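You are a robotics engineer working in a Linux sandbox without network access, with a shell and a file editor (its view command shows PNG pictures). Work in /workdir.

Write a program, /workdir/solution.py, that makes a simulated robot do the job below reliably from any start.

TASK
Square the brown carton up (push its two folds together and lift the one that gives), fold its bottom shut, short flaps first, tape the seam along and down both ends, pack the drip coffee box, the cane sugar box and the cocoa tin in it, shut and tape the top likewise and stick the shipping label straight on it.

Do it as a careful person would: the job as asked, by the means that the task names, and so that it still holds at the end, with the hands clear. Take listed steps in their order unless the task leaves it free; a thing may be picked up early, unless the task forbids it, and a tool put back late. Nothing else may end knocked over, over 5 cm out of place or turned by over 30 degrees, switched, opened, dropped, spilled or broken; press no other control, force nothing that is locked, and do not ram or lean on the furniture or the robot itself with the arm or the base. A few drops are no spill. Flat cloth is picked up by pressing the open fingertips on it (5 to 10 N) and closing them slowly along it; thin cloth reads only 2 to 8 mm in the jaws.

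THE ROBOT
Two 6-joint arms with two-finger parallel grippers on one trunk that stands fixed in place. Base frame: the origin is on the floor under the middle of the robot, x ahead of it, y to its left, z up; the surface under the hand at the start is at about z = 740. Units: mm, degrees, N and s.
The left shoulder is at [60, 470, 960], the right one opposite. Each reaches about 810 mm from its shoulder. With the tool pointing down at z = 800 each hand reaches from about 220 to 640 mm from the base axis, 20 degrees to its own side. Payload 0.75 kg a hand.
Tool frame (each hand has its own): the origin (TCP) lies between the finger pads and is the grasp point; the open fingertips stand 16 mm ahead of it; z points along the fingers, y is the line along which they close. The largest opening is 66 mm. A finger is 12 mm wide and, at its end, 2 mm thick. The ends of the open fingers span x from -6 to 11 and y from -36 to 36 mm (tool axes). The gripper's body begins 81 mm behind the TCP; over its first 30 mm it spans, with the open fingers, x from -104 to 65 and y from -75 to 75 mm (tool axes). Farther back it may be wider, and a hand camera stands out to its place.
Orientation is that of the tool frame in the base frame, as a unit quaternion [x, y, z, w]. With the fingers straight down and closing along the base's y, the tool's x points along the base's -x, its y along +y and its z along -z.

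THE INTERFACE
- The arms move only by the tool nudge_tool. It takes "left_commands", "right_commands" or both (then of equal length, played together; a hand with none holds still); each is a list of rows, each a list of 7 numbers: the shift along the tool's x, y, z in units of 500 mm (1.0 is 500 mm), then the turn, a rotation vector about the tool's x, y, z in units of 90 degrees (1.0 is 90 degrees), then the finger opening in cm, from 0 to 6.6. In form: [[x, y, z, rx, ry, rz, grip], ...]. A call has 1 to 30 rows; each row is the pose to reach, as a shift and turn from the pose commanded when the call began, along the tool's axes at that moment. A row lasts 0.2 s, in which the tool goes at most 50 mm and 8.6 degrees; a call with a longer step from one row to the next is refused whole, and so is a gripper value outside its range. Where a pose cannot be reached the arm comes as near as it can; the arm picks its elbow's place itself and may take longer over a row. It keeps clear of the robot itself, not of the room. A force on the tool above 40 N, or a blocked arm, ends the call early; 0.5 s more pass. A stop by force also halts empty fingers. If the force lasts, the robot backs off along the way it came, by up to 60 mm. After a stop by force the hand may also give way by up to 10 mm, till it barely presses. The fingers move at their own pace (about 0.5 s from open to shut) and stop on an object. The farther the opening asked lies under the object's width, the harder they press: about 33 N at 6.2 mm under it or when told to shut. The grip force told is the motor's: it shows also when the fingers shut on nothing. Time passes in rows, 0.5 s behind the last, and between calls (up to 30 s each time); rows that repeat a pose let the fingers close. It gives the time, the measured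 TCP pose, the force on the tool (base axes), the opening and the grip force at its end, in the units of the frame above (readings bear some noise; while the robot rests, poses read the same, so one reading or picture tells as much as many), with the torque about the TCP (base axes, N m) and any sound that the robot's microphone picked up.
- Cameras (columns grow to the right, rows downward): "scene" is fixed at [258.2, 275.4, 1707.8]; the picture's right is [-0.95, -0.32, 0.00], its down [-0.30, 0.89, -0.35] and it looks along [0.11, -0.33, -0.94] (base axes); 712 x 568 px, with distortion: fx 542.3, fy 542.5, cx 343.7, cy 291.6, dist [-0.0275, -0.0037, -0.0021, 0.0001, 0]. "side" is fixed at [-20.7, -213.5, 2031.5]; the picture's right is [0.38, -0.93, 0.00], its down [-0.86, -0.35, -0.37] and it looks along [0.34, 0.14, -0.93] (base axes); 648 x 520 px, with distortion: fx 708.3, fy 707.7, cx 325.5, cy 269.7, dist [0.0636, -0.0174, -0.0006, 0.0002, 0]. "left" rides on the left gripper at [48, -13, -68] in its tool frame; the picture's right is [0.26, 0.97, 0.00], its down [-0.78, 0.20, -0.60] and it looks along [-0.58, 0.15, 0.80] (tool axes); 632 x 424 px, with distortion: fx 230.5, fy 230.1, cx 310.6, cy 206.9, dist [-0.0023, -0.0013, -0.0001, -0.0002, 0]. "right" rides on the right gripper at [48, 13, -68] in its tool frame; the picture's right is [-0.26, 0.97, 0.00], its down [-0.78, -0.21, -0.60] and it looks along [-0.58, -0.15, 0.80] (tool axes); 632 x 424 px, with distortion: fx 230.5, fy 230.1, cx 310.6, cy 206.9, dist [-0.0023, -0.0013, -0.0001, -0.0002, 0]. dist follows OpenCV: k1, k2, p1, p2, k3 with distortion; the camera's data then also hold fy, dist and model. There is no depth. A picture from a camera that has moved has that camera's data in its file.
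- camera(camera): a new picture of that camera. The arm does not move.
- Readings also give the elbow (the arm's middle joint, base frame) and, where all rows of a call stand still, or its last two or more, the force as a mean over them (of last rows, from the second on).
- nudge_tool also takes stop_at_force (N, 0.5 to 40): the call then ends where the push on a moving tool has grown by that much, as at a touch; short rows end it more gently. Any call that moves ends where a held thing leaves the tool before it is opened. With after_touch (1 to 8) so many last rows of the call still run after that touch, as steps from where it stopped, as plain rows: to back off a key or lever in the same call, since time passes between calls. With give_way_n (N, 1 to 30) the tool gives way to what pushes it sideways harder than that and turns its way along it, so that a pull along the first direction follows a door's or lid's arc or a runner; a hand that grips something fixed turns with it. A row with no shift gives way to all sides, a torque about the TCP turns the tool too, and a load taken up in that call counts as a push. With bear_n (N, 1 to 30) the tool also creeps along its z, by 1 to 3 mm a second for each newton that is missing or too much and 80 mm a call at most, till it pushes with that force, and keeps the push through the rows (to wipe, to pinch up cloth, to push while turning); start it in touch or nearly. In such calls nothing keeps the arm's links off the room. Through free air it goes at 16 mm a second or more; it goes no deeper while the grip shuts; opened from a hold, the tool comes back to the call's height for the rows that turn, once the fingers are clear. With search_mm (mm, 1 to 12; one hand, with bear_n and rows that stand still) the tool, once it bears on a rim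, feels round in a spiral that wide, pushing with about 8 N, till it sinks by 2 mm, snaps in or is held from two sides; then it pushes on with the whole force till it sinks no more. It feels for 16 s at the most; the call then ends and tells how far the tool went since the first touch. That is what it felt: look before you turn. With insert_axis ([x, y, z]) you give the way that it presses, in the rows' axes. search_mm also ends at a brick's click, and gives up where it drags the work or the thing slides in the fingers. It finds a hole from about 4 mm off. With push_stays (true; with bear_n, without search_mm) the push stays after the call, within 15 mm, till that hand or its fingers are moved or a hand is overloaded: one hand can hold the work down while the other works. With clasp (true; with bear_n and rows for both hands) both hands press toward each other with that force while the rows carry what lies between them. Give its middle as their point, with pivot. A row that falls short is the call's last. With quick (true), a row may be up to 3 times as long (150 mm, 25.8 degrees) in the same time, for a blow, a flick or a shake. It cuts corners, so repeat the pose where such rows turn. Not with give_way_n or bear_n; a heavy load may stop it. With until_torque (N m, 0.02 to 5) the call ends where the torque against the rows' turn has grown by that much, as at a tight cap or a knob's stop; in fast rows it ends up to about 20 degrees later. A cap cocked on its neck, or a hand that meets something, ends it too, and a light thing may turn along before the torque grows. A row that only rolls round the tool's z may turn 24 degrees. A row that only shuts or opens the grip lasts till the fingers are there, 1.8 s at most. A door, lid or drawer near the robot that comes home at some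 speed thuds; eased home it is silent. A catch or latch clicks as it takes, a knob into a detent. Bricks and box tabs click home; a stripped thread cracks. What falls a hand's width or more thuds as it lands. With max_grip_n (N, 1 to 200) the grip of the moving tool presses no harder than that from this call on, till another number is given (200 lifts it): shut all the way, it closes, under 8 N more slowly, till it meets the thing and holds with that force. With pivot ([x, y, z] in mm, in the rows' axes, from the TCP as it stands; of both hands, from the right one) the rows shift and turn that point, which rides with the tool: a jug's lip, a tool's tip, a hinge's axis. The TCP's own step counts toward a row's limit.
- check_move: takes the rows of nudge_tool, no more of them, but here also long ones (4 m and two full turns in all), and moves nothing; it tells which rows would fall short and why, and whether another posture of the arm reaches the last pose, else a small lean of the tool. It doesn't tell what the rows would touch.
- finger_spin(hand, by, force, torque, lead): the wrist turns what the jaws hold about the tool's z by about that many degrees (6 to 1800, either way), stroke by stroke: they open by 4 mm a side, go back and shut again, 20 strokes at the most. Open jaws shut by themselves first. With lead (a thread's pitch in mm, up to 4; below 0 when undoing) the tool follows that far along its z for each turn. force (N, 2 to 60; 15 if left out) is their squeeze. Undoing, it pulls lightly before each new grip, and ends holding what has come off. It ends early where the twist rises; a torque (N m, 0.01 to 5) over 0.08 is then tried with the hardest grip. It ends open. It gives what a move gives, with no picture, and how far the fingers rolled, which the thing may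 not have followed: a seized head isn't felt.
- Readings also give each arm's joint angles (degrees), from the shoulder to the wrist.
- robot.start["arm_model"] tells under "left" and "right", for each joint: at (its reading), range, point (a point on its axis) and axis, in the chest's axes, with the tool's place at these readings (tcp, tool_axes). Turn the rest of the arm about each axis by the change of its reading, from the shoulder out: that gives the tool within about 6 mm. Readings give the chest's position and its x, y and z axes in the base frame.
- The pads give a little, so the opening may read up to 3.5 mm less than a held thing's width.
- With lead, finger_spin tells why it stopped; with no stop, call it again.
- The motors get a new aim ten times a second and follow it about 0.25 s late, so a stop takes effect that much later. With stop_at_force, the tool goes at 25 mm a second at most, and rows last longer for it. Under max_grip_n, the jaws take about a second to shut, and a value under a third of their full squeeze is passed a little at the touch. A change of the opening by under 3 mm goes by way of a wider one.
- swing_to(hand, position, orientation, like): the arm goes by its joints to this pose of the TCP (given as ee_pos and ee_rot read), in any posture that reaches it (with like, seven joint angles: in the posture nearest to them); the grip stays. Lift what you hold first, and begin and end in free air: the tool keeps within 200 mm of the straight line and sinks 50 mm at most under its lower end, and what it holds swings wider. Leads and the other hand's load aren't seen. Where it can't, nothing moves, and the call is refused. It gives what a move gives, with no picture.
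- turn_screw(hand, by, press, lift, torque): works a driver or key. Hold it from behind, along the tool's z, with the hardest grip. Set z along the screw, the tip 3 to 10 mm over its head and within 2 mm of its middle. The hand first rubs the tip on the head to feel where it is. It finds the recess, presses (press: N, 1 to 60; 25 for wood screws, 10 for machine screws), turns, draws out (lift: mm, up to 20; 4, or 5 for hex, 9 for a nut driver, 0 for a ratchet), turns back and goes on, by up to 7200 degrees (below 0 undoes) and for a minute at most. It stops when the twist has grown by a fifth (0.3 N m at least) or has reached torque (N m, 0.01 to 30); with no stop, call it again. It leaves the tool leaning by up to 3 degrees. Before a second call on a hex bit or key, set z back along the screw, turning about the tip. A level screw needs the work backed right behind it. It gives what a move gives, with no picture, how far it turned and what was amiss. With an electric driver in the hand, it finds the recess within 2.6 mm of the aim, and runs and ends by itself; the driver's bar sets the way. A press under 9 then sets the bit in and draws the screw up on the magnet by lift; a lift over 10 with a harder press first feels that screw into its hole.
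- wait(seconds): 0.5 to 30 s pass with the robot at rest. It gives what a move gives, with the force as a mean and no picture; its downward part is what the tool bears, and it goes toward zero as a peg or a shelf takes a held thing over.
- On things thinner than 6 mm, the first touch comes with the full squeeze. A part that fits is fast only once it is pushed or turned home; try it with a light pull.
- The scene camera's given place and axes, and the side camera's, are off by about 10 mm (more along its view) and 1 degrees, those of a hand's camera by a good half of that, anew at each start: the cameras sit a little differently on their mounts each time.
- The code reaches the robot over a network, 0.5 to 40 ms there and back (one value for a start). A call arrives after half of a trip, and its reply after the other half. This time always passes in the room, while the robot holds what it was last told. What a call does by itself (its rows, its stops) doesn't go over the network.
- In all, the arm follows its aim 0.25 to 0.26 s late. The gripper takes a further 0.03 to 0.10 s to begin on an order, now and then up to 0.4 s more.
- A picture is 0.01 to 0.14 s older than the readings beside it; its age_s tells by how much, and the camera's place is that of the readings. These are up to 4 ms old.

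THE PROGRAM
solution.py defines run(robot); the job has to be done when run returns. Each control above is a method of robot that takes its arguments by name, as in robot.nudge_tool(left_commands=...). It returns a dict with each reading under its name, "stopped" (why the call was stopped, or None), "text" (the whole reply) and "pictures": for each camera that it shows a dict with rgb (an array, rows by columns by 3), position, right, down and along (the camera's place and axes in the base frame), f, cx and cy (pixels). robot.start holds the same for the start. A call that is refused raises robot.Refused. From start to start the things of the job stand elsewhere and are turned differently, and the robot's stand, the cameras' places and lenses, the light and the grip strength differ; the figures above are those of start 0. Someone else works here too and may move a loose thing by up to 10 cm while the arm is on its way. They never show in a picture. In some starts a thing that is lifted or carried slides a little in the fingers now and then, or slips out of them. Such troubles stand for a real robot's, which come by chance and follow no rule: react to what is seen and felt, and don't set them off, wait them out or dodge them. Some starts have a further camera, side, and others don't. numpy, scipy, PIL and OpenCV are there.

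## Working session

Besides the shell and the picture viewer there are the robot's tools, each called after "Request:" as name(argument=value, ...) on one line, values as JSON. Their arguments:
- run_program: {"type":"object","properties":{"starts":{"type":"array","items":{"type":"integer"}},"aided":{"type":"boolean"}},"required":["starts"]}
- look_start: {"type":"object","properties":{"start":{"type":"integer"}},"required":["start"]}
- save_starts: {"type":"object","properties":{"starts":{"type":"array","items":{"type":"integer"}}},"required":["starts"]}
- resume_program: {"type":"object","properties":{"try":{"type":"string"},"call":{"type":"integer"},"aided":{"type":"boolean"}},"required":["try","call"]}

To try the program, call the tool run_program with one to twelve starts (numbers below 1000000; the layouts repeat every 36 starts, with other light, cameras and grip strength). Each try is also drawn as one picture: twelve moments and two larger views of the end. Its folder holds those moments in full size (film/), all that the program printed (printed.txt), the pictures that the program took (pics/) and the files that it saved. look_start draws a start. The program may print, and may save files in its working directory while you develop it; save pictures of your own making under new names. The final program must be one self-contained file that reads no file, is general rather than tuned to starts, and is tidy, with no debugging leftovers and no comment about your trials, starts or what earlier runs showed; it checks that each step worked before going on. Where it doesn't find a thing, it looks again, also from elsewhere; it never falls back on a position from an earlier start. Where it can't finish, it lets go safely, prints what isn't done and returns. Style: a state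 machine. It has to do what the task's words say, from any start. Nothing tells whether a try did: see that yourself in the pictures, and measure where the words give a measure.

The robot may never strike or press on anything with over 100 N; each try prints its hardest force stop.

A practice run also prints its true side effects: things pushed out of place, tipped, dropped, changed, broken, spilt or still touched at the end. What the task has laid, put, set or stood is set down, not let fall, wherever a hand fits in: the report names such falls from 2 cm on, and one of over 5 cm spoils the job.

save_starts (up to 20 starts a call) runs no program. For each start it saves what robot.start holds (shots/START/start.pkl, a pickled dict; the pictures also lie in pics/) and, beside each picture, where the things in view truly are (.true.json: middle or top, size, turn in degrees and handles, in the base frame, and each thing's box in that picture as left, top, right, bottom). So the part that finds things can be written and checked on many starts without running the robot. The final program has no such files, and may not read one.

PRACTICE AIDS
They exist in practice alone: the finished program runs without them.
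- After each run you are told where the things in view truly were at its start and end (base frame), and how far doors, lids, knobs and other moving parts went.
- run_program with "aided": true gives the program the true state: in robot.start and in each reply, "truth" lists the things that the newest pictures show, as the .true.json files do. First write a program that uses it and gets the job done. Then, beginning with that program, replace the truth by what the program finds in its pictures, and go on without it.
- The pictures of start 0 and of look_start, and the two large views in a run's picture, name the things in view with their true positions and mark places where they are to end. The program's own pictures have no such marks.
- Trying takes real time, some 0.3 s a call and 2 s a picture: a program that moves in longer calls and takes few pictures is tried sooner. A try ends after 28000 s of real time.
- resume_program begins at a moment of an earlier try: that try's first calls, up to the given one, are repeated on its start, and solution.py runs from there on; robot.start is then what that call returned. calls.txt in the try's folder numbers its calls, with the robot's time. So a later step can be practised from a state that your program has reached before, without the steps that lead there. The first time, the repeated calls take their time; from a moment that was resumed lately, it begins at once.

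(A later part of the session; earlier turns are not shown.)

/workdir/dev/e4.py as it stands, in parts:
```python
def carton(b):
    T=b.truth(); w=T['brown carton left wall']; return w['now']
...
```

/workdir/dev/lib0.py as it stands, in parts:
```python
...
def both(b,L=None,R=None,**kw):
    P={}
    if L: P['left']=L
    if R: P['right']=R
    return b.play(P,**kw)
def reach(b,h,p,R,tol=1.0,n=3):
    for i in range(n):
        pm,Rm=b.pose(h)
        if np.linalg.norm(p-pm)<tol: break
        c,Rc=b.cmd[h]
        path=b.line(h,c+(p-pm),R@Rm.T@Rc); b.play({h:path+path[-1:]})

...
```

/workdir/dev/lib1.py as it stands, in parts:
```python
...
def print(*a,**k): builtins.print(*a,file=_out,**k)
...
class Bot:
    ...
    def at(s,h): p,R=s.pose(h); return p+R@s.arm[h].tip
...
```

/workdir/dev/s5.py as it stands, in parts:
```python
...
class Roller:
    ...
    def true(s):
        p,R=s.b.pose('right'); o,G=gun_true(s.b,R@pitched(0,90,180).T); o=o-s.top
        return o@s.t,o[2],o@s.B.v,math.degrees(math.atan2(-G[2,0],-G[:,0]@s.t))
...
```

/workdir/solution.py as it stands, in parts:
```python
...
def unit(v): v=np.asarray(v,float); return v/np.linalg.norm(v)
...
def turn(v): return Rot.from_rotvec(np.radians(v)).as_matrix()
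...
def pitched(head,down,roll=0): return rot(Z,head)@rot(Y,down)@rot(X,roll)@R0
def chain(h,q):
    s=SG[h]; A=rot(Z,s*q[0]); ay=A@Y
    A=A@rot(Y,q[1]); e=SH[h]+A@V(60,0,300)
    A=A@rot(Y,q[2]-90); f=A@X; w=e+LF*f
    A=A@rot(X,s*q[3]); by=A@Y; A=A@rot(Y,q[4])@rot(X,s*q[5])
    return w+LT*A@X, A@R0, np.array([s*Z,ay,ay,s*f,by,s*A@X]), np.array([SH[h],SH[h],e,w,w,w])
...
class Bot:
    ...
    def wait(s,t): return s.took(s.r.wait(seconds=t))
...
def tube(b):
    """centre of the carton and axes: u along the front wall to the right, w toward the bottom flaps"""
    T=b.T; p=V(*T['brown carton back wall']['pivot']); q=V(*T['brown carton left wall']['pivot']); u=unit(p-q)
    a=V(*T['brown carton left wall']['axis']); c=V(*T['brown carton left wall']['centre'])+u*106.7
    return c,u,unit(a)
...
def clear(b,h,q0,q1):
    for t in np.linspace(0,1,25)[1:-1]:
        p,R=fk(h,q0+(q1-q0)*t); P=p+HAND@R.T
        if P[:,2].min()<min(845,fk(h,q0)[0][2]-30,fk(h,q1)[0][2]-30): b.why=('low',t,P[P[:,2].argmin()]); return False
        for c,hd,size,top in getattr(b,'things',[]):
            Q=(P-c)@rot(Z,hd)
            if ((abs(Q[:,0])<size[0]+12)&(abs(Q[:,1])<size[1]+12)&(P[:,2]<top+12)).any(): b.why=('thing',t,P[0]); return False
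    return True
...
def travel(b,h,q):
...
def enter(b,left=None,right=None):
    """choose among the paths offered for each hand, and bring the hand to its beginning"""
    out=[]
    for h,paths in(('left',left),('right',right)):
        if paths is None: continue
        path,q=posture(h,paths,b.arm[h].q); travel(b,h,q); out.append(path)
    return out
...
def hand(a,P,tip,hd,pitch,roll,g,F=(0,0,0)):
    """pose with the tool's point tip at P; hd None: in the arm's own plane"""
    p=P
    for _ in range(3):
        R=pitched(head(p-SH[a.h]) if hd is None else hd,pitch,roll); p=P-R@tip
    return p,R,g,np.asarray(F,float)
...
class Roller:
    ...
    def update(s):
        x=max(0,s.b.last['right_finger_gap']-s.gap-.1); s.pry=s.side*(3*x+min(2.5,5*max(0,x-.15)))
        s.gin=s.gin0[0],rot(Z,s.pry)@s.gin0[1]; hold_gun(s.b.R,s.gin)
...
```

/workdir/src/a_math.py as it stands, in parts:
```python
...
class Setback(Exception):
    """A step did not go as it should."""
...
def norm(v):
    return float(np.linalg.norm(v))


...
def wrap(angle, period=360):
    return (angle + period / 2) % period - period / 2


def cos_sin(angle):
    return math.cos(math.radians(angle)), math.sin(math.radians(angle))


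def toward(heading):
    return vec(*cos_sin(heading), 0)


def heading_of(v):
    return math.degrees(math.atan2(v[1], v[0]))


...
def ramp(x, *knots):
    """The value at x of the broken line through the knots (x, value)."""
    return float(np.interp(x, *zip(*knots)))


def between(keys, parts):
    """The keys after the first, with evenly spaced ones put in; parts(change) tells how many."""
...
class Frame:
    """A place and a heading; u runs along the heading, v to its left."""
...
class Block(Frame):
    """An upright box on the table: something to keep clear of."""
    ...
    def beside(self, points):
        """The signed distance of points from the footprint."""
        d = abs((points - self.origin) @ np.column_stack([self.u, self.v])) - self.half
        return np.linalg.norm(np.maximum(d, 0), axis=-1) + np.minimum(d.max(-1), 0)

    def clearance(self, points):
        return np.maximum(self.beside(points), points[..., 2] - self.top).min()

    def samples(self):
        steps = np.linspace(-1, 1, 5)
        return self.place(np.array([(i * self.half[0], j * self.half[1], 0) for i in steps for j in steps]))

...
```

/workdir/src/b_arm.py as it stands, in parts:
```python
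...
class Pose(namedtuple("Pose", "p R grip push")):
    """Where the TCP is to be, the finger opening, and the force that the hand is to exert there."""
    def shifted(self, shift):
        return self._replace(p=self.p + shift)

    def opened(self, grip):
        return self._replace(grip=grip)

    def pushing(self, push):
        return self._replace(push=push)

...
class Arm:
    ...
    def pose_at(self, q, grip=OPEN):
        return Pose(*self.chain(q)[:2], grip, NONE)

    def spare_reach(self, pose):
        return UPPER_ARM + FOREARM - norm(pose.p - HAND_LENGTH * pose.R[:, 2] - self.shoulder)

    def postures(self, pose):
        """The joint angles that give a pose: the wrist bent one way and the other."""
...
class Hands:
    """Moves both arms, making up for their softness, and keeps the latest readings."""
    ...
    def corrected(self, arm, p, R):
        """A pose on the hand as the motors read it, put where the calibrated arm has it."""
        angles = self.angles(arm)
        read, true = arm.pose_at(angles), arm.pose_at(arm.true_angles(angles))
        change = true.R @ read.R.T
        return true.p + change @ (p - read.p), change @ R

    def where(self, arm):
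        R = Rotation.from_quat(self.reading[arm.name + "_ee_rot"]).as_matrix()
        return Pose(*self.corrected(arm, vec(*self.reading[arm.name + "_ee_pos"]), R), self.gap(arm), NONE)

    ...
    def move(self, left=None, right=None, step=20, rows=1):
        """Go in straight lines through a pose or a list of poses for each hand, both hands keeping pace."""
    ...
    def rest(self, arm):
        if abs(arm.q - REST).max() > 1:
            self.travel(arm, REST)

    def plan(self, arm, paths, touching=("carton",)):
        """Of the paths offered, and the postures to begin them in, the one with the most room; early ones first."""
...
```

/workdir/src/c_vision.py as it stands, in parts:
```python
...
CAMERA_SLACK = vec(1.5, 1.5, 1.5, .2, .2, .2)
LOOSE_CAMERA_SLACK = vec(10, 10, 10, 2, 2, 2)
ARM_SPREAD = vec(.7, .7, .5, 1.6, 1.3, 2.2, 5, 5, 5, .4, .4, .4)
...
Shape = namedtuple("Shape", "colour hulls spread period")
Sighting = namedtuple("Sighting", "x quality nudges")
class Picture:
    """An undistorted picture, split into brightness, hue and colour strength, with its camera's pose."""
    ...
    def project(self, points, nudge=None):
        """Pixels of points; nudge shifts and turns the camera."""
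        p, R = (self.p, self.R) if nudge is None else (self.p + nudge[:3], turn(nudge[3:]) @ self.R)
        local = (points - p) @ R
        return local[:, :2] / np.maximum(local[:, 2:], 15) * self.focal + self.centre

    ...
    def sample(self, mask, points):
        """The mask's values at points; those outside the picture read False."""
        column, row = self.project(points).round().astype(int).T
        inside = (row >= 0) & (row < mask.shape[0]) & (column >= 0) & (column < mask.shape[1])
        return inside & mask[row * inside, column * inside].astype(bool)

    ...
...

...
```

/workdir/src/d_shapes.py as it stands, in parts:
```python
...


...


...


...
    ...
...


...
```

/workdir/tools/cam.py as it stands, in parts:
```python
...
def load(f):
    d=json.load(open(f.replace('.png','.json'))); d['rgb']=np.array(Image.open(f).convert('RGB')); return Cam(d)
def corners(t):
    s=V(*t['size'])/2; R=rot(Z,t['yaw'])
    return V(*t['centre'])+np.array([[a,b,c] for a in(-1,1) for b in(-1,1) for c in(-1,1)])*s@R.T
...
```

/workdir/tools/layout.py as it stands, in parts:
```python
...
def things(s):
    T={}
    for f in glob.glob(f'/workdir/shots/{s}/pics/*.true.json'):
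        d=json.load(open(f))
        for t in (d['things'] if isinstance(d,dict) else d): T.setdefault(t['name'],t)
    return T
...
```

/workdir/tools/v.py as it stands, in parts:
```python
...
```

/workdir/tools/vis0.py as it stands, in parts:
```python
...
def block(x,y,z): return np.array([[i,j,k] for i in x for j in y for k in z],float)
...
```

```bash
            contours, nesting = cv2.findContours(mask, cv2.RETR_CCOMP, cv2.CHAIN_APPROX_NONE)
            outer = [c[:, 0] for k, c in enumerate(contours) if nesting[0, k, 3] < 0 and cv2.contourArea(c) > 60]
            self.found[colour] = sorted(outer, key=cv2.contourArea, reverse=True)
        return self.found[colour]

    def filled(self, polygons):
        image = np.zeros(self.value.shape, "u1")
        for polygon in polygons:
            cv2.fillPoly(image, [np.clip(polygon, -9999, 9999).round().astype("i4")], 1)
        return image.astype(bool)

    def silhouette(self, hulls, nudge=None):
        return [cv2.convexHull(self.project(hull, nudge).astype("f4"))[:, 0] for hull in hulls]

    def edges(self, blobs, colour, convex):
        """Sub-pixel points on the blobs' contours, and whether each is sure to be the thing's own edge."""
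        points = np.vstack(blobs).astype(float)
        tangents = np.vstack([np.roll(blob, 3, 0) - np.roll(blob, -3, 0) for blob in blobs])
        keep = (points > 3).all(1) & (points < vec(*self.value.shape[::-1]) - 4).all(1) & tangents.any(1)
        if convex:
            keep &= edge_distance(points, [points])[0] > -1.5
        keep = np.flatnonzero(keep)
        keep = keep[::max(1, len(keep) // 250)]
        if not len(keep):
            return np.zeros((0, 2)), np.zeros(0, bool)
        normals = tangents[keep, ::-1] * (1, -1) / np.linalg.norm(tangents[keep], axis=1)[:, None]
        offsets = np.arange(-3, 4.1, 0.5)
        probes = (points[keep, None] + normals[:, None] * offsets[:, None]).astype("f4")
        profile = cv2.remap(self.rgb, probes[..., 0], probes[..., 1], cv2.INTER_LINEAR, None, cv2.BORDER_REPLICATE)
        beyond = profile[:, -1]
        change = beyond - profile[:, 0]
        share = ((beyond[:, None] - profile) * change[:, None]).sum(2) / np.maximum((change ** 2).sum(1), 1)[:, None]
        depth = offsets[0] - 0.25 + 0.5 * np.clip(share, 0, 1).sum(1)
        column, row = np.clip(probes[:, -1].round().astype(int), 0, np.array(self.value.shape[::-1]) - 1).T
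        return points[keep] + normals * depth[:, None], self.plain[row, column] | (colour in ("light", "white"))


def edge_distance(points, corner_sets):
    """Signed distances of points from a union of convex hulls, with the two corners and the normal of the edge
    that each belongs to (the corners are numbered through all the sets)."""
    best, first = np.full(len(points), np.inf), 0
    ends, normals = np.zeros((len(points), 2), int), np.zeros((len(points), 2))
    for corners in corner_sets:
        ring = cv2.convexHull(corners.astype("f4"), returnPoints=False)[:, 0]
        pairs = np.column_stack([ring, np.roll(ring, -1)])
        sides = corners[pairs[:, 1]] - corners[ring]
        outward = sides[:, ::-1] * (1, -1) / np.maximum(np.hypot(*sides.T), 1e-6)[:, None]
        distances = points @ outward.T - (corners[ring] * outward).sum(1)
        side, distance = distances.argmax(1), distances.max(1)
        nearer = distance < best
        best[nearer], ends[nearer], normals[nearer] = distance[nearer], first + pairs[side[nearer]], outward[side[nearer]]
        first += len(corners)
    return best, ends, normals


def blobs_on(picture, shape, x):
    """The patches of the shape's colour that touch its silhouette; of a convex shape only those mostly within it."""
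    hulls = shape.hulls(x)
    expected = picture.filled(picture.silhouette(hulls))
    return [blob for blob in picture.blobs(shape.colour)
            if (picture.filled([blob]) & expected).sum() > (.3 if len(hulls) == 1 else .1) * cv2.contourArea(blob)]


def fit(shape, guess, pictures, camera_covariance=None):
    """Adjust a shape's unknowns, and slightly the cameras' poses, till its outline lies on the patches' edges."""
    count, n = len(pictures), len(guess)
    sizes = [len(hull) for hull in shape.hulls(guess)]
    if camera_covariance is None:
        camera_covariance = np.diag(np.concatenate([picture.slack for picture in pictures]) ** 2)
    prior = np.diag(np.r_[shape.spread ** -2.0, np.zeros(6 * count)])
    prior[n:, n:] = np.linalg.inv(camera_covariance)
    start = np.r_[guess, np.zeros(6 * count)]
    state, evidence = start.copy(), {}
    for sweep, scale in enumerate((20, 20, 14, 10, 7, 5, 4, 3, 2, 1.5, 1.2, 1, 1, 1)):
        corners = np.vstack(shape.hulls(state[:n]))
        varied = [np.vstack(shape.hulls(state[:n] + step)) for step in 0.1 * np.eye(n)]
        normal, gradient, agreeing = prior.copy(), prior @ (state - start), []
        for k, picture in enumerate(pictures):
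            if sweep in (0, 5) and (blobs := blobs_on(picture, shape, state[:n])):
                evidence[k] = picture.edges(blobs, shape.colour, len(sizes) == 1)
            if k not in evidence or len(evidence[k][0]) < 10:
                agreeing.append(0)
                continue
            points, own = evidence[k]
            columns = np.r_[:n, n + 6 * k:n + 6 * k + 6]
            nudge = state[columns[n:]]
            pixels = picture.project(corners, nudge)
            slopes = (np.array([picture.project(c, nudge) for c in varied]
                               + [picture.project(corners, nudge + step) for step in 0.1 * np.eye(6)]) - pixels) / 0.1
            error, ends, normals = edge_distance(points, np.split(pixels, np.cumsum(sizes)[:-1]))
            sides = pixels[ends[:, 1]] - pixels[ends[:, 0]]
            t = np.clip(((points - pixels[ends[:, 0]]) * sides).sum(1) / ((sides ** 2).sum(1) + 1e-9), 0, 1)[:, None]
            jacobian = -((slopes[:, ends[:, 0]] * (1 - t) + slopes[:, ends[:, 1]] * t) * normals).sum(2).T
            counts = own | (error > -max(1.5, scale / 3))
            weights = counts / (scale ** 2 + error ** 2) / 2
            normal[np.ix_(columns, columns)] += jacobian.T @ (jacobian * weights[:, None])
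            gradient[columns] += jacobian.T @ (error * weights)
            agreeing.append((abs(error) < 2).sum() / max(counts.sum(), 20))
        state -= np.linalg.solve(normal, gradient)
    nudges = state[n:].reshape(count, 6)
    return Sighting(state[:n], min(min(agreement, coverage(picture, shape, state[:n], nudge))
                                   for picture, nudge, agreement in zip(pictures, nudges, agreeing)), nudges)


def coverage(picture, shape, x, nudge):
    """The share of a silhouette that has the shape's colour; what is dark or coloured otherwise may hide some."""
    polygons = picture.silhouette(shape.hulls(x), nudge)
    expected, blobs = picture.filled(polygons), blobs_on(picture, shape, x)
    if len(polygons) == 1 and blobs:
        blobs = [cv2.convexHull(np.vstack(blobs))[:, 0]]
    seen = picture.filled(blobs)
    whole = max(expected.sum(), *map(cv2.contourArea, polygons), 1)
    shown = (expected & seen).sum()
    return min(shown / max((expected & (seen | picture.plain)).sum(), 1), 1.6 * shown / whole)


def find(shape, expected, pictures, within, check=None):
    """The best sighting of a shape within some distance of where it is expected: there, or at a patch of its colour."""
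    def guesses():
        yield expected
        corners = np.vstack(shape.hulls(expected))
        middle, picture = (corners.min(0) + corners.max(0)) / 2, pictures[0]
        for blob in picture.blobs(shape.colour)[:12]:
            shift = (picture.on_plane((blob.min(0) + blob.max(0)) / 2, middle[2]) - middle)[:2]
            guess = np.r_[expected[:2] + shift, expected[2:]]
            area = cv2.contourArea(cv2.convexHull(picture.project(corners + vec(*shift, 0)).astype("f4")))
            if norm(shift) < within + 60 and .15 < cv2.contourArea(blob) / max(area, 1) < 2.2:
                for extra in range(0, shape.period, 45):
                    yield guess + extra * np.eye(len(guess))[2]

    best = Sighting(expected, 0, None)
    for guess in guesses():
        sighting = fit(shape, guess, pictures)
        if (sighting.quality > best.quality and norm(sighting.x[:2] - expected[:2]) < within
                and (check is None or check(sighting.x, pictures[0]))):
            best = sighting
        if best.quality > 0.88:
            break
    best.x[2] = expected[2] + wrap(best.x[2] - expected[2], shape.period)
    return best


E
cat > src/d_shapes.py <<'E'
# ------------------------------------------------------------------------------------------------ shapes

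# The carton: half its length and width to the middle of the walls and to their outside; from its middle to the
# creases of the short and the long flaps; a flap's length; the height of its middle on its flaps and on its bottom.
HALF_LENGTH, HALF_WIDTH, OUTER_LENGTH, OUTER_WIDTH = 106.8, 76.7, 108.5, 78.5
SHORT_CREASE, LONG_CREASE, FLAP = 46.5, 50.3, 76.5
ON_FLAPS, ON_BOTTOM = TABLE + 126.5, TABLE + 52.5
LABEL_HEIGHT = TABLE + 75

Good = namedtuple("Good", "colour size")
GOODS = {"drip coffee box": Good("teal", (105, 52, 42)), "cane sugar box": Good("yellow", (108, 42, 30)),
         "cocoa tin": Good("red", (54, 54, 40))}


def cuboid(*ranges):
    return np.array(list(itertools.product(*ranges)), float)


def cylinder(x, y, radius, heights):
    return np.array([(x + radius * c, y + radius * s, z) for c, s in map(cos_sin, range(0, 360, 18)) for z in heights])


def rigid(colour, parts, z, period):
    return Shape(colour, lambda x: [Frame(*x, z).place(part) for part in parts], vec(100, 100, 60), period)


FLAT_CARTON = rigid("card", [
    cuboid((-181, 181), (-50, 50), (.5, 10)),
    cuboid((-177, -33), (-123, 123), (5, 10)), cuboid((-27, 177), (-126.5, 126.5), (8, 12)),
    cuboid((-177, 27), (-126.5, 126.5), (0, 4)), cuboid((33, 177), (-123, 123), (2, 6))], TABLE, 180)
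LABEL = [cuboid((-50, 50), (-32, 32), (0,))]

# The tape gun, from its roller: x runs from the handle to the roller, z along the roller.
GUN_HANDLE = cuboid((-280, -170), (24, 48), (-14, 14))
GUN_HUB = cylinder(-108, 55, 38, (-25, 29))
GUN_ROLL = [cylinder(-108, 55, 56, (-24, 24)), cylinder(0, 0, 12, (-24, 24))]


def lying_tube(x):
    """The opened carton on its front wall: place and heading of that wall, and the angle of the short walls."""
    co, si = cos_sin(x[3])
    ring = [(u * (105 + 3.5 * si) + 150 * co * up, (4 + 153 * si) * up) for u in (-1, 1) for up in (0, 1)]
    return [Frame(*x[:3], TABLE).place(np.array([(u, v, z) for u, z in ring for v in (-125, 125)]))]


TUBE = Shape("card", lying_tube, vec(100, 100, 60, 30), 180)


def standing_carton(on_flaps):
    """The standing carton. Unknowns: place, heading, skew, and how far each upper flap leans in (short ones at -u
    and +u, long ones at -v and +v); standing on its flaps, how far those lean in."""
    unit_flap = cuboid((-1, 1), (0, FLAP), (-1.75, 1.75))
    body = cuboid((-OUTER_LENGTH, OUTER_LENGTH), (-OUTER_WIDTH, OUTER_WIDTH), (-48.4 if on_flaps else -52.5, 48.4))
    creases = [(-X, HALF_LENGTH, SHORT_CREASE, 72), (X, HALF_LENGTH, SHORT_CREASE, 72),
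               (-Y, HALF_WIDTH, LONG_CREASE, 102), (Y, HALF_WIDTH, LONG_CREASE, 102)]

    def hulls(x):
        parts = [body]
        for k, angle in enumerate(x[4:]):
            out, distance, height, half = creases[k % 4]
            up, (co, si) = (Z if k < 4 else -Z), cos_sin(angle)
            axes = np.array([half * (LEVEL - abs(out)), up * co - out * si, out * co + up * si])
            parts.append(out * distance + up * height + unit_flap @ axes)
        frame = Frame(*x[:3], ON_FLAPS if on_flaps else ON_BOTTOM)
        frame.v = toward(x[2] + 90 + x[3])
        return [frame.place(part) for part in parts]

    return Shape("card", hulls, np.r_[100, 100, 60, 4, [25] * 4, [2] * 4 * on_flaps], 180)


def good_shape(name, size, floor=TABLE):
    length, width, height = size
    if length == width:
        return rigid(GOODS[name].colour, [cylinder(0, 0, width / 2, (0, height))], floor, 1)
    return rigid(GOODS[name].colour, [cuboid((-length / 2, length / 2), (-width / 2, width / 2), (0, height))], floor, 180)


def on_feeder(x, picture):
    """Whether the dark top of the feeder shows on three sides of a label."""
    around = np.array([(u, v, 0) for u in (-10, 10, 30, 50, 70) for v in (-45, 45)] + [(70, 0, 0), (70, 20, 0), (70, -20, 0)])
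    ahead = Frame(x[0], x[1], wrap(x[2], 180), LABEL_HEIGHT)
    return picture.sample(picture.value < .75 * picture.grey, ahead.place(around)).mean() > .8


E
cat > tools/v.py <<'E'
import json,glob,pickle,sys,time,os
from PIL import Image
for f in sorted(glob.glob('/workdir/src/[a-d]_*.py')): exec(open(f).read())
np.set_printoptions(precision=1,suppress=True,linewidth=170)
sys.path.insert(0,'/workdir/tools'); from layout import things
def shot(f):
    d=json.load(open(f.replace('.png','.json'))); d['rgb']=np.array(Image.open(f).convert('RGB')); return d
def pic(f,slack=LOOSE_CAMERA_SLACK):
    d=shot(f); u,_,vt=np.linalg.svd(np.column_stack([d['right'],d['down'],d['along']])); return Picture(d,vec(*d['position']),u@vt,slack)
def draw(p,shape,s,k=0,col=(0,255,0),im=None):
    im=np.clip(p.rgb-4,0,255).astype('u1')[...,::-1].copy() if im is None else im
    for q in p.silhouette(shape.hulls(s.x),None if s.nudges is None else s.nudges[k]): cv2.polylines(im,[(np.clip(q,-2000,2000)*16).round().astype('i4')],True,col,1,cv2.LINE_AA,4)
    return im
def sheet(ims,cols,scale=1,f='/workdir/view/m.png'):
    h=max(i.shape[0] for i in ims); w=max(i.shape[1] for i in ims); ims=[cv2.copyMakeBorder(i,0,h-i.shape[0],0,w-i.shape[1],0) for i in ims]; ims+=[ims[0]*0]*(-len(ims)%cols)
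    cv2.imwrite(f,cv2.resize(np.vstack([np.hstack(ims[i:i+cols]) for i in range(0,len(ims),cols)]),None,fx=scale,fy=scale,interpolation=cv2.INTER_AREA))
E
cat > /tmp/t1.py <<'E'
exec(open('/workdir/tools/v.py').read())
ims=[]; t0=time.time()
for s in range(36):
    T=things(s); p=pic(f'shots/{s}/pics/000_left.png',CAMERA_SLACK); own={t['name'] for t in json.load(open(f'shots/{s}/pics/000_left.true.json'))['things']}; out=[]; im=None
    for n in [*GOODS,'shipping label']:
        if n in GOODS: sh=good_shape(n,GOODS[n].size); r=find(sh,vec(430,130,0),[p],300)
        else: r,sh=max(((find(sh,vec(530,180,0),[p],250,on_feeder),sh) for sh in(rigid(c,LABEL,LABEL_HEIGHT,180) for c in('white','light'))),key=lambda a:a[0].quality)
        t=T.get(n); e=(f"{norm(r.x[:2]-t['centre'][:2]):3.0f} {wrap(r.x[2]-t['yaw']-90*(n not in GOODS),sh.period):3.0f}" if t and r.quality else '  -   -')
        out.append(f"{'*' if n in own else ' '}{r.quality:.2f} {e}")
        if r.quality: im=draw(p,sh,r,im=im)
    print(s,' |'.join(out))
    if im is not None and s in(2,4,13,17,22,28): ims.append(im[:300])
print(time.time()-t0); sheet(ims,2)
E
python3 /tmp/t1.py
```

```text
0 *0.98  18  -1 |*0.00   -   - |*0.98  17   0 |*0.94  13  -0
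1 *0.81  24  -3 |*0.97  22  -2 |*0.87  32  -0 |*0.96  24  -1
2 *0.73   6   1 |*0.81   5  -2 |*0.93   7   0 |*0.93   9  -0
3 *0.65  14  -2 |*0.96  13  -2 |*0.98   5  -0 |*0.95  16  -3
4 *0.70  30  -0 |*0.97  30  -0 |*0.81  24   0 |*0.74  22   0
5 *0.93   4  -1 |*0.89   6  -1 |*0.00   -   - |*0.96   6  -1
6 *0.79  15   5 |*0.94  14   2 |*0.99  26   0 |*0.93  23   4
7 *0.97  16   1 |*0.83  20   2 |*0.95  17  -0 |*0.90  20   2
8 *0.00   -   - |*0.75  23   1 |*0.00   -   - |*0.00   -   -
9 *0.78  31   3 |*0.80   7   6 |*0.95  20  -0 |*0.97  16   4
10 *0.63  12  -5 |*0.78  23  -1 |*0.47  20   0 |*0.47  21  -4
11 *0.98  23   0 |*0.96  20  -0 |*0.71  24  -0 |*0.97  25   0
12 *0.00   -   - |*1.00  14   2 |*0.71  10  -0 |*0.96  13   2
13 *0.00   -   - |*0.95   8  -4 |*0.98  19  -0 |*0.96   7  -3
14 *0.89  23   3 |*0.69  27   3 |*0.94  32  -0 |*0.87  31   2
15 *0.57  22   1 |*0.92  17   3 |*0.94  16   0 |*0.00   -   -
16 *0.81   9  -1 |*0.68  13  -0 |*0.94  14  -0 |*0.92  16   0
17 *0.58  33   6 |*0.98  20   5 |*0.96  16   0 |*0.99  25   5
18 *0.96  12   0 |*0.88  14  -0 |*0.96  15   0 |*0.97  10   0
19 *0.92  16   1 |*0.98  16   1 |*0.91  12  -0 |*0.55  16   0
20 *0.85  13  -1 |*0.98  16  -2 |*0.93   9  -0 |*0.95   1  -1
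21 *0.84  19  -2 |*0.00   -   - |*0.98  18   0 |*0.97  19  -2
22 *0.96  18  -1 |*0.77  18  -1 |*0.96  23  -0 |*0.93  24  -1
23 *0.00   -   - |*0.00   -   - |*0.00   -   - |*0.00   -   -
24 *0.00   -   - |*1.00  17  -1 |*0.99  12  -0 |*0.99  14  -0
25 *0.91  10   0 |*0.73  11   1 |*0.97  15  -0 |*0.97  12   2
26 *0.53  18  -2 |*0.92  31  -3 |*0.95  11  -0 |*0.98   9  -2
27 *0.92  27  -3 |*0.46  23  -9 |*0.90  18  -0 |*0.22  36 -64
28 *0.97  11  -1 |*0.84   7  -3 |*0.95   9  -0 |*0.96   3  -1
29 *0.94  27  -1 |*0.99  28  -1 |*0.99  25  -0 |*0.93  29  -1
30 *0.84  23   0 |*0.90  29   2 |*0.72  22   0 |*0.96  19   2
31 *0.00   -   - |*0.53  51   1 |*0.81  23   0 |*0.96  18   2
32 *0.66   2  -2 |*0.95   7  -1 |*0.96  10  -0 |*0.98  10  -3
33 *0.93   1  -3 |*0.98  13  -4 |*0.94  10   0 |*0.95  16  -3
34 *0.92  21   0 |*0.92  23   2 |*0.90  20  -0 |*0.96  14   2
35 *0.63  44  -1 |*0.90   3  -1 |*0.72   6  -0 |*0.96   9  -0
20.19279646873474
```

View /workdir/view/m.png

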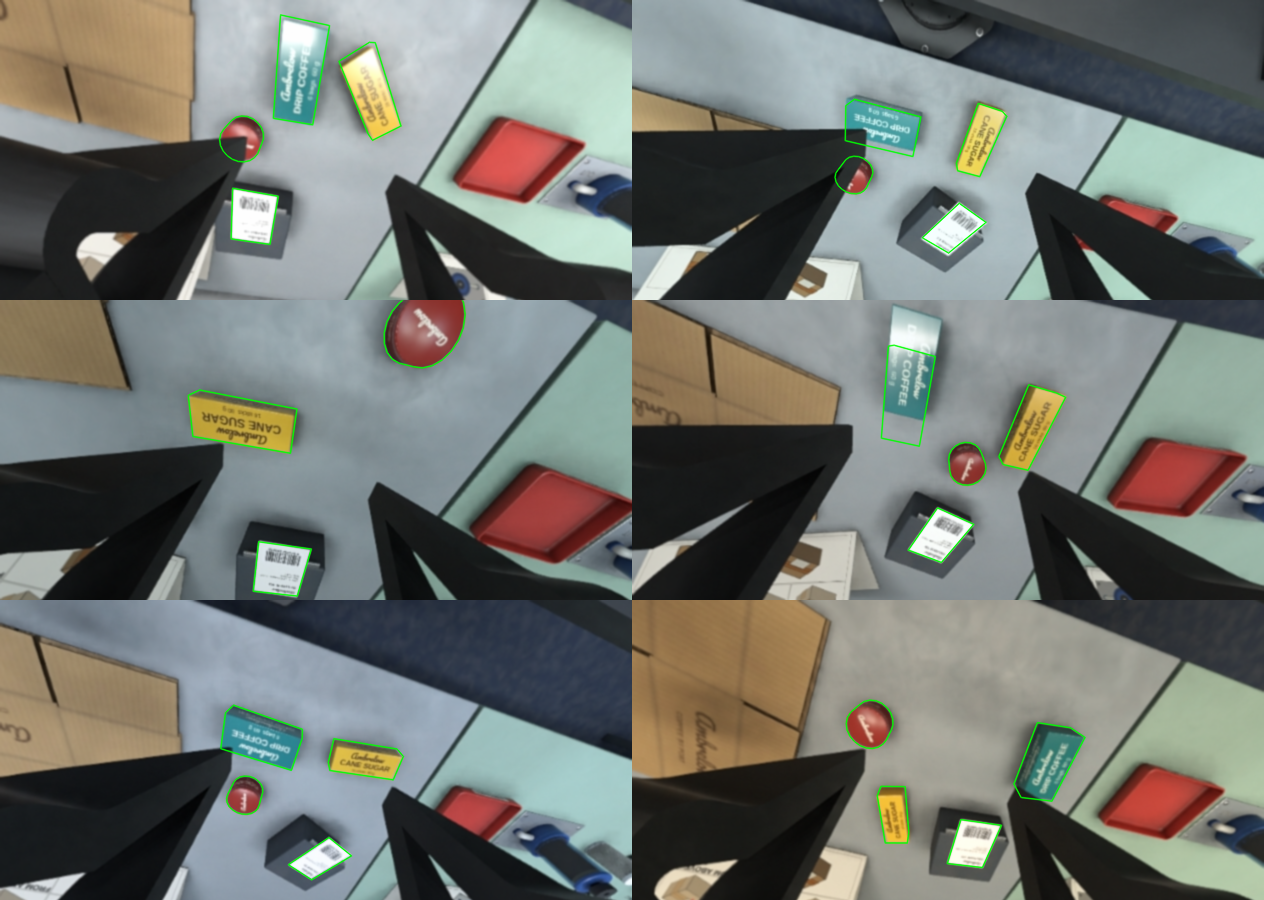

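```bash
cd /workdir; python3 - <<'E'
import json,glob
for f in sorted(glob.glob('shots/*/pics/*.true.json')):
    for t in json.load(open(f))['things']:
        if t['name']=='red tape gun' and 'box' in t: print(f[6:-10],t['centre'],t['yaw'],t['box'],end=' | ')
E
ls runs/03[0-3]*/pics/*right.png | tr '\n' ' ' | sed 's/runs.//g; s/.pics//g; s/_right.png//g'
```

```text
0/pics/000_right [450.0, -536.0, 769.0] 32.0 [4, 166, 198, 281] | 0/pics/000_scene [450.0, -536.0, 769.0] 32.0 [306, 60, 414, 88] | 0/pics/000_side [450.0, -536.0, 769.0] 32.0 [549, 277, 641, 451] | 11/pics/000_right [457.0, -608.0, 769.0] 10.0 [-11, 6, 204, 194] | 11/pics/000_scene [457.0, -608.0, 769.0] 10.0 [579, 166, 658, 280] | 11/pics/000_side [457.0, -608.0, 769.0] 10.0 [65, 149, 155, 294] | 16/pics/000_right [529.0, -572.0, 769.0] -2.0 [99, 99, 222, 262] | 16/pics/000_scene [529.0, -572.0, 769.0] -2.0 [530, 175, 595, 286] | 16/pics/000_side [529.0, -572.0, 769.0] -2.0 [166, 60, 309, 119] | 29/pics/000_right [533.0, -593.0, 769.0] 33.0 [102, 154, 269, 276] | 29/pics/000_scene [533.0, -593.0, 769.0] 33.0 [568, 398, 697, 591] | 29/pics/000_side [533.0, -593.0, 769.0] 33.0 [601, 264, 662, 457] | 33/pics/000_right [453.0, -482.0, 769.0] -4.0 [11, 67, 186, 231] | 33/pics/000_scene [453.0, -482.0, 769.0] -4.0 [483, 101, 570, 243] | 33/pics/000_side [453.0, -482.0, 769.0] -4.0 [110, 89, 249, 167] | 34/pics/000_left [515.0, -508.0, 769.0] 18.0 [-22, 147, 0, 173] | 34/pics/000_right [515.0, -508.0, 769.0] 18.0 [33, 165, 194, 277] | 34/pics/000_scene [515.0, -508.0, 769.0] 18.0 [396, 104, 519, 173] | 34/pics/000_side [515.0, -508.0, 769.0] 18.0 [66, 183, 150, 321] | 4/pics/000_right [520.0, -584.0, 769.0] 13.0 [23, 166, 195, 302] | 4/pics/000_scene [520.0, -584.0, 769.0] 13.0 [534, 102, 628, 243] | 4/pics/000_side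 [520.0, -584.0, 769.0] 13.0 [72, 365, 169, 505] | 6/pics/000_right [486.0, -593.0, 769.0] -8.0 [81, 49, 232, 263] | 6/pics/000_scene [486.0, -593.0, 769.0] -8.0 [601, 132, 701, 333] | 6/pics/000_side [486.0, -593.0, 769.0] -8.0 [82, 119, 203, 191] | 033_start12/000 033_start12/110 033_start12/113 033_start12/117 033_start12/120 033_start12/123 033_start12/127 033_start12/132 033_start120/000 033_start120/110 033_start120/113 033_start120/117 033_start120/120 033_start120/123 033_start120/127 033_start120/132 033_start48/000 033_start48/110 033_start48/113 033_start48/117 033_start48/120 033_start48/123 033_start48/127 033_start48/132 
```

```bash
cd /workdir; cat > /tmp/t2.py <<'E'
exec(open('/workdir/tools/v.py').read())
ims=[]
sh=rigid('red',[GUN_HANDLE,GUN_HUB,*GUN_ROLL],769,360)
for s,c in((6,'right'),(16,'right'),(6,'side'),(33,'side'),(33,'scene'),(16,'side')):
    g=things(s)['red tape gun']; o=Frame(*g['centre'][:2],g['yaw']).at(141.5,-50.5); p=pic(f'shots/{s}/pics/000_{c}.png')
    x=vec(*o[:2],g['yaw']); big=cv2.resize(np.clip(p.rgb-4,0,255).astype('u1')[...,::-1],None,fx=3,fy=3,interpolation=cv2.INTER_CUBIC)
    for q in p.silhouette(sh.hulls(x)): cv2.polylines(big,[(q*3+1).round().astype('i4')],True,(0,255,0),1)
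    m=(p.project(vec(*g['centre'])[None])[0]*3).astype(int); ims.append(big[max(0,m[1]-280):m[1]+280,max(0,m[0]-280):m[0]+280])
sheet(ims,3,.9)
E
python3 /tmp/t2.py
```

```text
(no output)
```

View /workdir/view/m.png

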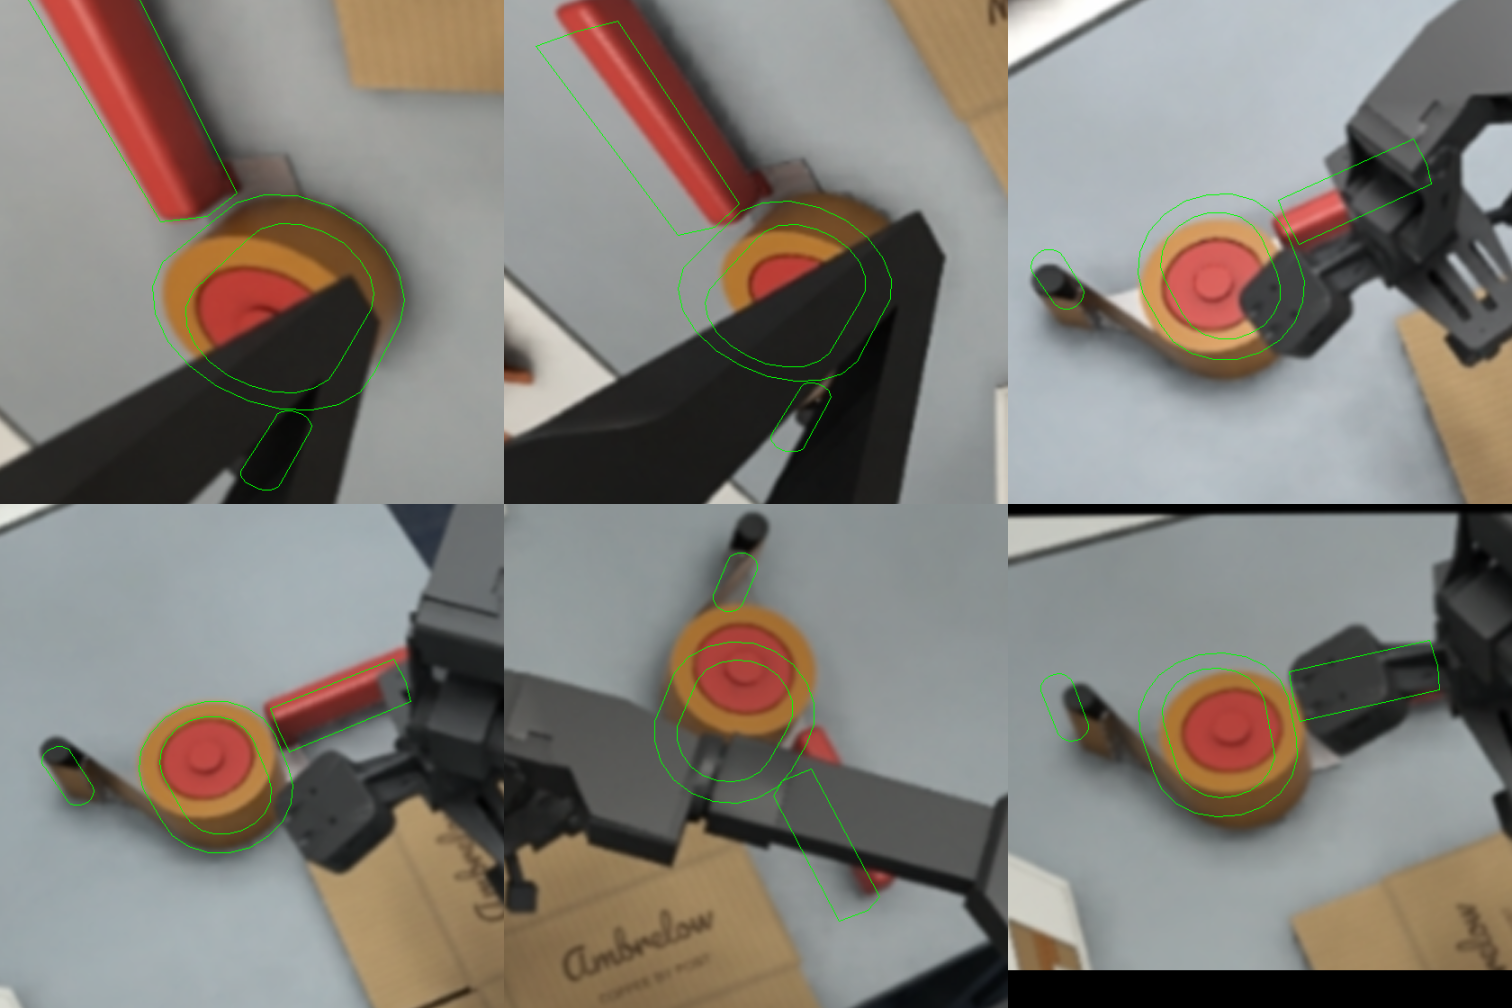

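```bash
cd /workdir; python3 - <<'E'
s=open('src/d_shapes.py').read()
s=s.replace('''GUN_HANDLE = cuboid((-280, -170), (24, 48), (-14, 14))
GUN_HUB = cylinder(-108, 55, 38, (-25, 29))
GUN_ROLL = [cylinder(-108, 55, 56, (-24, 24)), cylinder(0, 0, 12, (-24, 24))]
''','''GUN_HANDLE = vec(-230, 33.5, 0)
GUN_SLANT = 4.5
GUN_ROLL = [cylinder(-108, 55, 56, (-24, 24)), cylinder(0, 0, 12, (-24, 24))]
GUN_HEIGHT = TABLE + 29
LYING_GUN = rigid("red", [cuboid((-61, 61), (-10, 10), (-15, 15)) @ turn(-GUN_SLANT * Z),
                          cylinder(-108, 55, 38, (25,)) - GUN_HANDLE], GUN_HEIGHT, 360)
''')
s+='''def held_gun(hand, grip):
    """The gun's tape roll in the hand. Unknowns: how far the gun has slid along and across the fingers, and how far
    it has turned about their closing line and about the tool's axis."""
    def hulls(x):
        p, R = shifted_grip(grip, x)
        return [hand.p + (part - p) @ R @ hand.R.T for part in GUN_ROLL]

    return Shape("card", hulls, vec(5, 4, 6, 2), 360)


def shifted_grip(grip, x):
    p, R = grip
    return p + R @ vec(x[0], 0, x[1]), R @ turn(vec(0, x[2], x[3]))


'''
open('src/d_shapes.py','w').write(s)
s=open('src/c_vision.py').read()
s=s.replace('''        corners = np.vstack(shape.hulls(expected))
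        middle, picture = (corners.min(0) + corners.max(0)) / 2, pictures[0]
''','''        hulls, picture = shape.hulls(expected), pictures[0]
        middle = hulls[0].mean(0)
''').replace('''            area = cv2.contourArea(cv2.convexHull(picture.project(corners + vec(*shift, 0)).astype("f4")))
            if norm(shift) < within + 60 and .15 < cv2.contourArea(blob) / max(area, 1) < 2.2:
''','''            main, whole = map(cv2.contourArea, picture.silhouette([hulls[0] + vec(*shift, 0),
                                                                   np.vstack(hulls) + vec(*shift, 0)]))
            if norm(shift) < within + 60 and .15 * main < cv2.contourArea(blob) < 2.2 * whole:
''')
open('src/c_vision.py','w').write(s)
E
cat > src/e_eyes.py <<'E'
# ----------------------------------------------------------------------------------------------- looking

# A view: the hand's heading from the arm's own plane, its pitch and its roll.
VIEWS = [(0, 72, 0), (28, 55, 0), (-28, 58, 0), (0, 90, 0), (35, 80, 0), (-15, 42, 0)]
CALIBRATION_VIEWS = [(0, 75, 0), (35, 45, 55), (-10, 30, 0), (-35, 50, -60), (10, 90, -140), (25, 75, 110)]


class Eyes:
    """Takes pictures, calibrates the arms by them and finds things."""

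    def __init__(self, hands):
        self.hands = hands
        self.slack = LOOSE_CAMERA_SLACK
        self.cells = cuboid(range(200, 700, 10), range(0, 500, 10), (TABLE,))
        self.bare = np.zeros(len(self.cells), bool)

    def shoot(self, camera):
        shot = self.hands.robot.camera(camera=camera)["pictures"][camera]
        left, _, right = np.linalg.svd(np.column_stack([shot["right"], shot["down"], shot["along"]]))
        return shot, vec(*shot["position"]), left @ right

    def snap(self, arm):
        """A picture from a hand's camera, where it now is; it also adds to the map of the bare table."""
        self.hands.wait(0.5)
        shot, p, R = self.shoot(arm.name)
        p, R = self.hands.corrected(arm, p, R)
        tool = self.hands.where(arm).R
        picture = Picture(shot, p + tool @ arm.mount[:3], turn(tool @ arm.mount[3:]) @ R, self.slack)
        if self.slack is CAMERA_SLACK:
            self.bare |= picture.sample(picture.plain & (picture.strength < .08), self.cells)
        return picture

    def viewpoint(self, arm, target, distance, view):
        """A posture from which the camera sees the target clear of the fingers, as near to the view as may be."""
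        swing, pitch, roll = view
        for lower, farther in itertools.product((0, 12, 24, 36), (1, .85, 1.2)):
            R = pitched(heading_of(target - arm.shoulder) + swing * arm.sign, pitch - lower, roll * arm.sign)
            camera = target - R @ unit(vec(-.26, -.06 * arm.sign, .96)) * distance * farther
            pose = Pose(camera - R @ vec(48, 13 * arm.sign, -68), R, OPEN, NONE)
            for q in sorted(arm.postures(pose), key=lambda q: abs(q[3])):
                if ((q > LOWEST + 8).all() and (q < HIGHEST - 8).all() and abs(q[3]) < 125
                        and arm.spare_reach(pose) > 12 and self.hands.clearance(arm, q) > 35):
                    return q
        return None

    def look(self, arm, target, distance, view):
        q = self.viewpoint(arm, target, distance, view)
        if q is None:
            return None
        if abs(q - arm.q).max() > 0.5:
            self.hands.travel(arm, q)
        if arm.goal.grip < OPEN:
            self.hands.grip(arm, OPEN)
        return self.snap(arm)

    def locate(self, what, seek, target, distance, arms, enough=0.8):
        """Look from view after view till seek(pictures) gives a good sighting. The first views aim at the target,
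        later ones at what was glimpsed or around it, and the fixed cameras help with where to aim."""
        best = Sighting(None, 0, None)
        for k, view in enumerate(VIEWS):
            if k == 2 and best.quality < 0.4:
                fixed = [name for name in self.hands.robot.start["pictures"] if name not in ("left", "right")]
                glimpses = [seek([Picture(*self.shoot(name), LOOSE_CAMERA_SLACK)]) for name in fixed]
                best = max([best, *(g._replace(quality=min(g.quality, .45)) for g in glimpses)], key=lambda s: s.quality)
            aim = vec(*best.x[:2], target[2]) if best.quality > 0.3 else target + (k > 1) * 110 * toward(90 * k)
            pictures = [picture for arm in arms if (picture := self.look(arm, aim, distance, view))]
            if pictures:
                best = max(best, seek(pictures), key=lambda s: s.quality)
            if best.quality > max(enough - 0.06 * k, 0.55):
                return best
        raise Setback(f"the {what} was not found")

    def calibrate(self, flat):
        """Find both arms' joint offsets and camera mounts from many views of the flat carton."""
        hands, pictures, effects = self.hands, [], []
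        for index, arm in enumerate(hands.arms):
            for view in CALIBRATION_VIEWS:
                picture = self.look(arm, vec(*flat[:2], TABLE), 360, view)
                if picture and fit(FLAT_CARTON, flat, [picture]).quality > 0.35:
                    _, R, axes, points = arm.chain(arm.q)
                    joints = np.vstack([np.radians(np.cross(axes, picture.p - points)).T, axes.T])
                    pictures.append(picture)
                    effects.append(np.kron(np.eye(2)[index], np.hstack([joints, np.kron(np.eye(2), R)])))
            hands.rest(arm)
            if len(pictures) < 4 * (index + 1):
                raise Setback("the flat carton was seen too seldom")
        effect, spread = np.vstack(effects), np.diag(np.tile(ARM_SPREAD, 2) ** 2)
        slack = np.tile(CAMERA_SLACK, len(pictures))
        covariance = effect @ spread @ effect.T + np.diag(slack ** 2)
        sighting = fit(FLAT_CARTON, flat, pictures, covariance)
        errors = spread @ effect.T @ np.linalg.solve(covariance, sighting.nudges.ravel())
        unexplained = (sighting.nudges.ravel() - effect @ errors) / slack
        if sighting.quality < 0.3 or unexplained.std() > 1.3:
            raise Setback("the views of the flat carton disagree")
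        for arm, error in zip(hands.arms, errors.reshape(2, 12)):
            arm.zero, arm.mount, arm.q = error[:6], error[6:], arm.q + error[:6]
            arm.goal = arm.pose_at(arm.q, arm.goal.grip)
        self.slack = CAMERA_SLACK
        return sighting.x


E
cat > src/f_folding.py <<'E'
# ------------------------------------------------------------------------------- handling the carton

LOWER_EDGE, UPPER_EDGE = vec(5, 0, 16), vec(-5, 0, 16)


def slide(hands, start, end, top):
    """Drag the carton over the table under the right hand's open fingertips."""
    arm, twist = hands.right, wrap(end.heading - start.heading, 180)
    own = heading_of((start.origin + end.origin) / 2 - arm.shoulder)
    places = [start.origin, end.origin]
    if norm(end.origin - start.origin) < 4 * abs(twist):
        places.insert(1, (start.origin + end.origin) / 2 + start.v * np.sign(400 - start.origin[0] or 1) * 35)
    drags = [3 * unit(b - a) for a, b in itertools.pairwise(places)]

    def path(pitch):
        def on(k, height, push=NONE):
            heading = own + twist * (k / (len(places) - 1) - 0.5)
            return arm.pose(places[k] * LEVEL + (top + height) * Z, pitch, heading, push=push, tip=LOWER_EDGE)

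        last = len(drags)
        dragging = [on(k + j, 0, drag - 10 * Z) for k, drag in enumerate(drags) for j in (0, 1)]
        return [on(0, 90), on(0, 12), on(0, 0, -10 * Z), *dragging, on(last, 0, -10 * Z), on(last, 12), on(last, 90)]

    arm.tip = LOWER_EDGE
    poses = hands.enter(arm, [path(pitch) for pitch in (80, 65, 50)])
    hands.move(right=poses[:2])
    hands.move(right=poses[2:-1], step=9)
    hands.move(right=poses[-1])


def spring_open(hands, flat):
    """Push the flat carton's two folds together and lift the right one. Returns the crease that stays on the table."""
    left, right = hands.arms
    u = flat.u

    def at_folds(left_u, left_z, right_u, right_z, push=0):
        return (left.pose(flat.at(left_u, 0, left_z), 68, flat.heading, 0, 0, push * u, LOWER_EDGE),
                right.pose(flat.at(right_u, 0, right_z), 58, flat.heading + 180, 0, 0, -push * u, LOWER_EDGE))

    left.tip = right.tip = LOWER_EDGE
    for arm, over, down in zip(hands.arms, at_folds(-194, 830, 200, 830), at_folds(-194, 752, 200, 752)):
        hands.enter(arm, [[over, down]])
    hands.move(*at_folds(-194, 752, 200, 752))
    hands.move(*at_folds(-194, TABLE - 6, 200, TABLE - 6), step=6)
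    low, high = hands.tip(left)[2] - 3, hands.tip(right)[2] + 3
    hands.move(*at_folds(-194, low, 200, high))
    hands.move(*at_folds(-186, low, 178, high), step=6)
    hands.move(*at_folds(-186, low, 178, high, 22))
    hands.move(*at_folds(-186, low, 178, high + 24, 22), step=4)
    if (hands.tip(right) - hands.tip(left)) @ u < 335:
        raise Setback("a fingertip slipped off a fold")
    return flat.at(34, 0, low + 5.5)


def bend_over(hands, crease, heading, start):
    """With a fingertip at each fold, open the carton far past square, so that it springs back to square."""
    left, right = hands.arms
    u, most = toward(heading), 135

    def squeeze(angle, lift, left_pitch, right_pitch, push):
        (ca, sa), (cb, sb) = cos_sin(lift), cos_sin(angle - lift)
        a, b = crease + 210 * (sa * Z - ca * u), crease + 150 * (sb * Z + cb * u)
        along, outside = unit(b - a), 1 + min(angle, 90) / 30
        return (left.pose(a - outside * along, left_pitch, heading, 0, 0, push * along, UPPER_EDGE),
                right.pose(b + outside * along, right_pitch, heading + 180, 0, 0, -push * along, UPPER_EDGE))

    left.tip = right.tip = UPPER_EDGE
    there = [squeeze(t, ramp(t, (50, 0), (most, 40)), ramp(t, (15, 68), (60, 45), (most, 15)), ramp(t, (30, 58), (most, 30)),
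                     ramp(t, (10, 17), (25, 12), (45, 10), (90, 5), (most, 4))) for t in np.arange(start + 4, most + 1, 4)]
    back = [squeeze(t, ramp(t, (94, 0), (most, 40)), ramp(t, (100, 42), (most, 15)), 30, ramp(t, (90, 0), (most, 4)))
            for t in range(most - 4, 89, -4)]
    if start > 20:
        for arm, pose, side in zip(hands.arms, there[0], (-u, u)):
            outside = pose.pushing(NONE).shifted(20 * side + 4 * Z)
            hands.enter(arm, [[outside.shifted(90 * Z), outside]])
        hands.move(*(arm.goal.shifted(-90 * Z) for arm in hands.arms))
        hands.move(*there[0], step=6)
    for first in range(0, len(there), 5):
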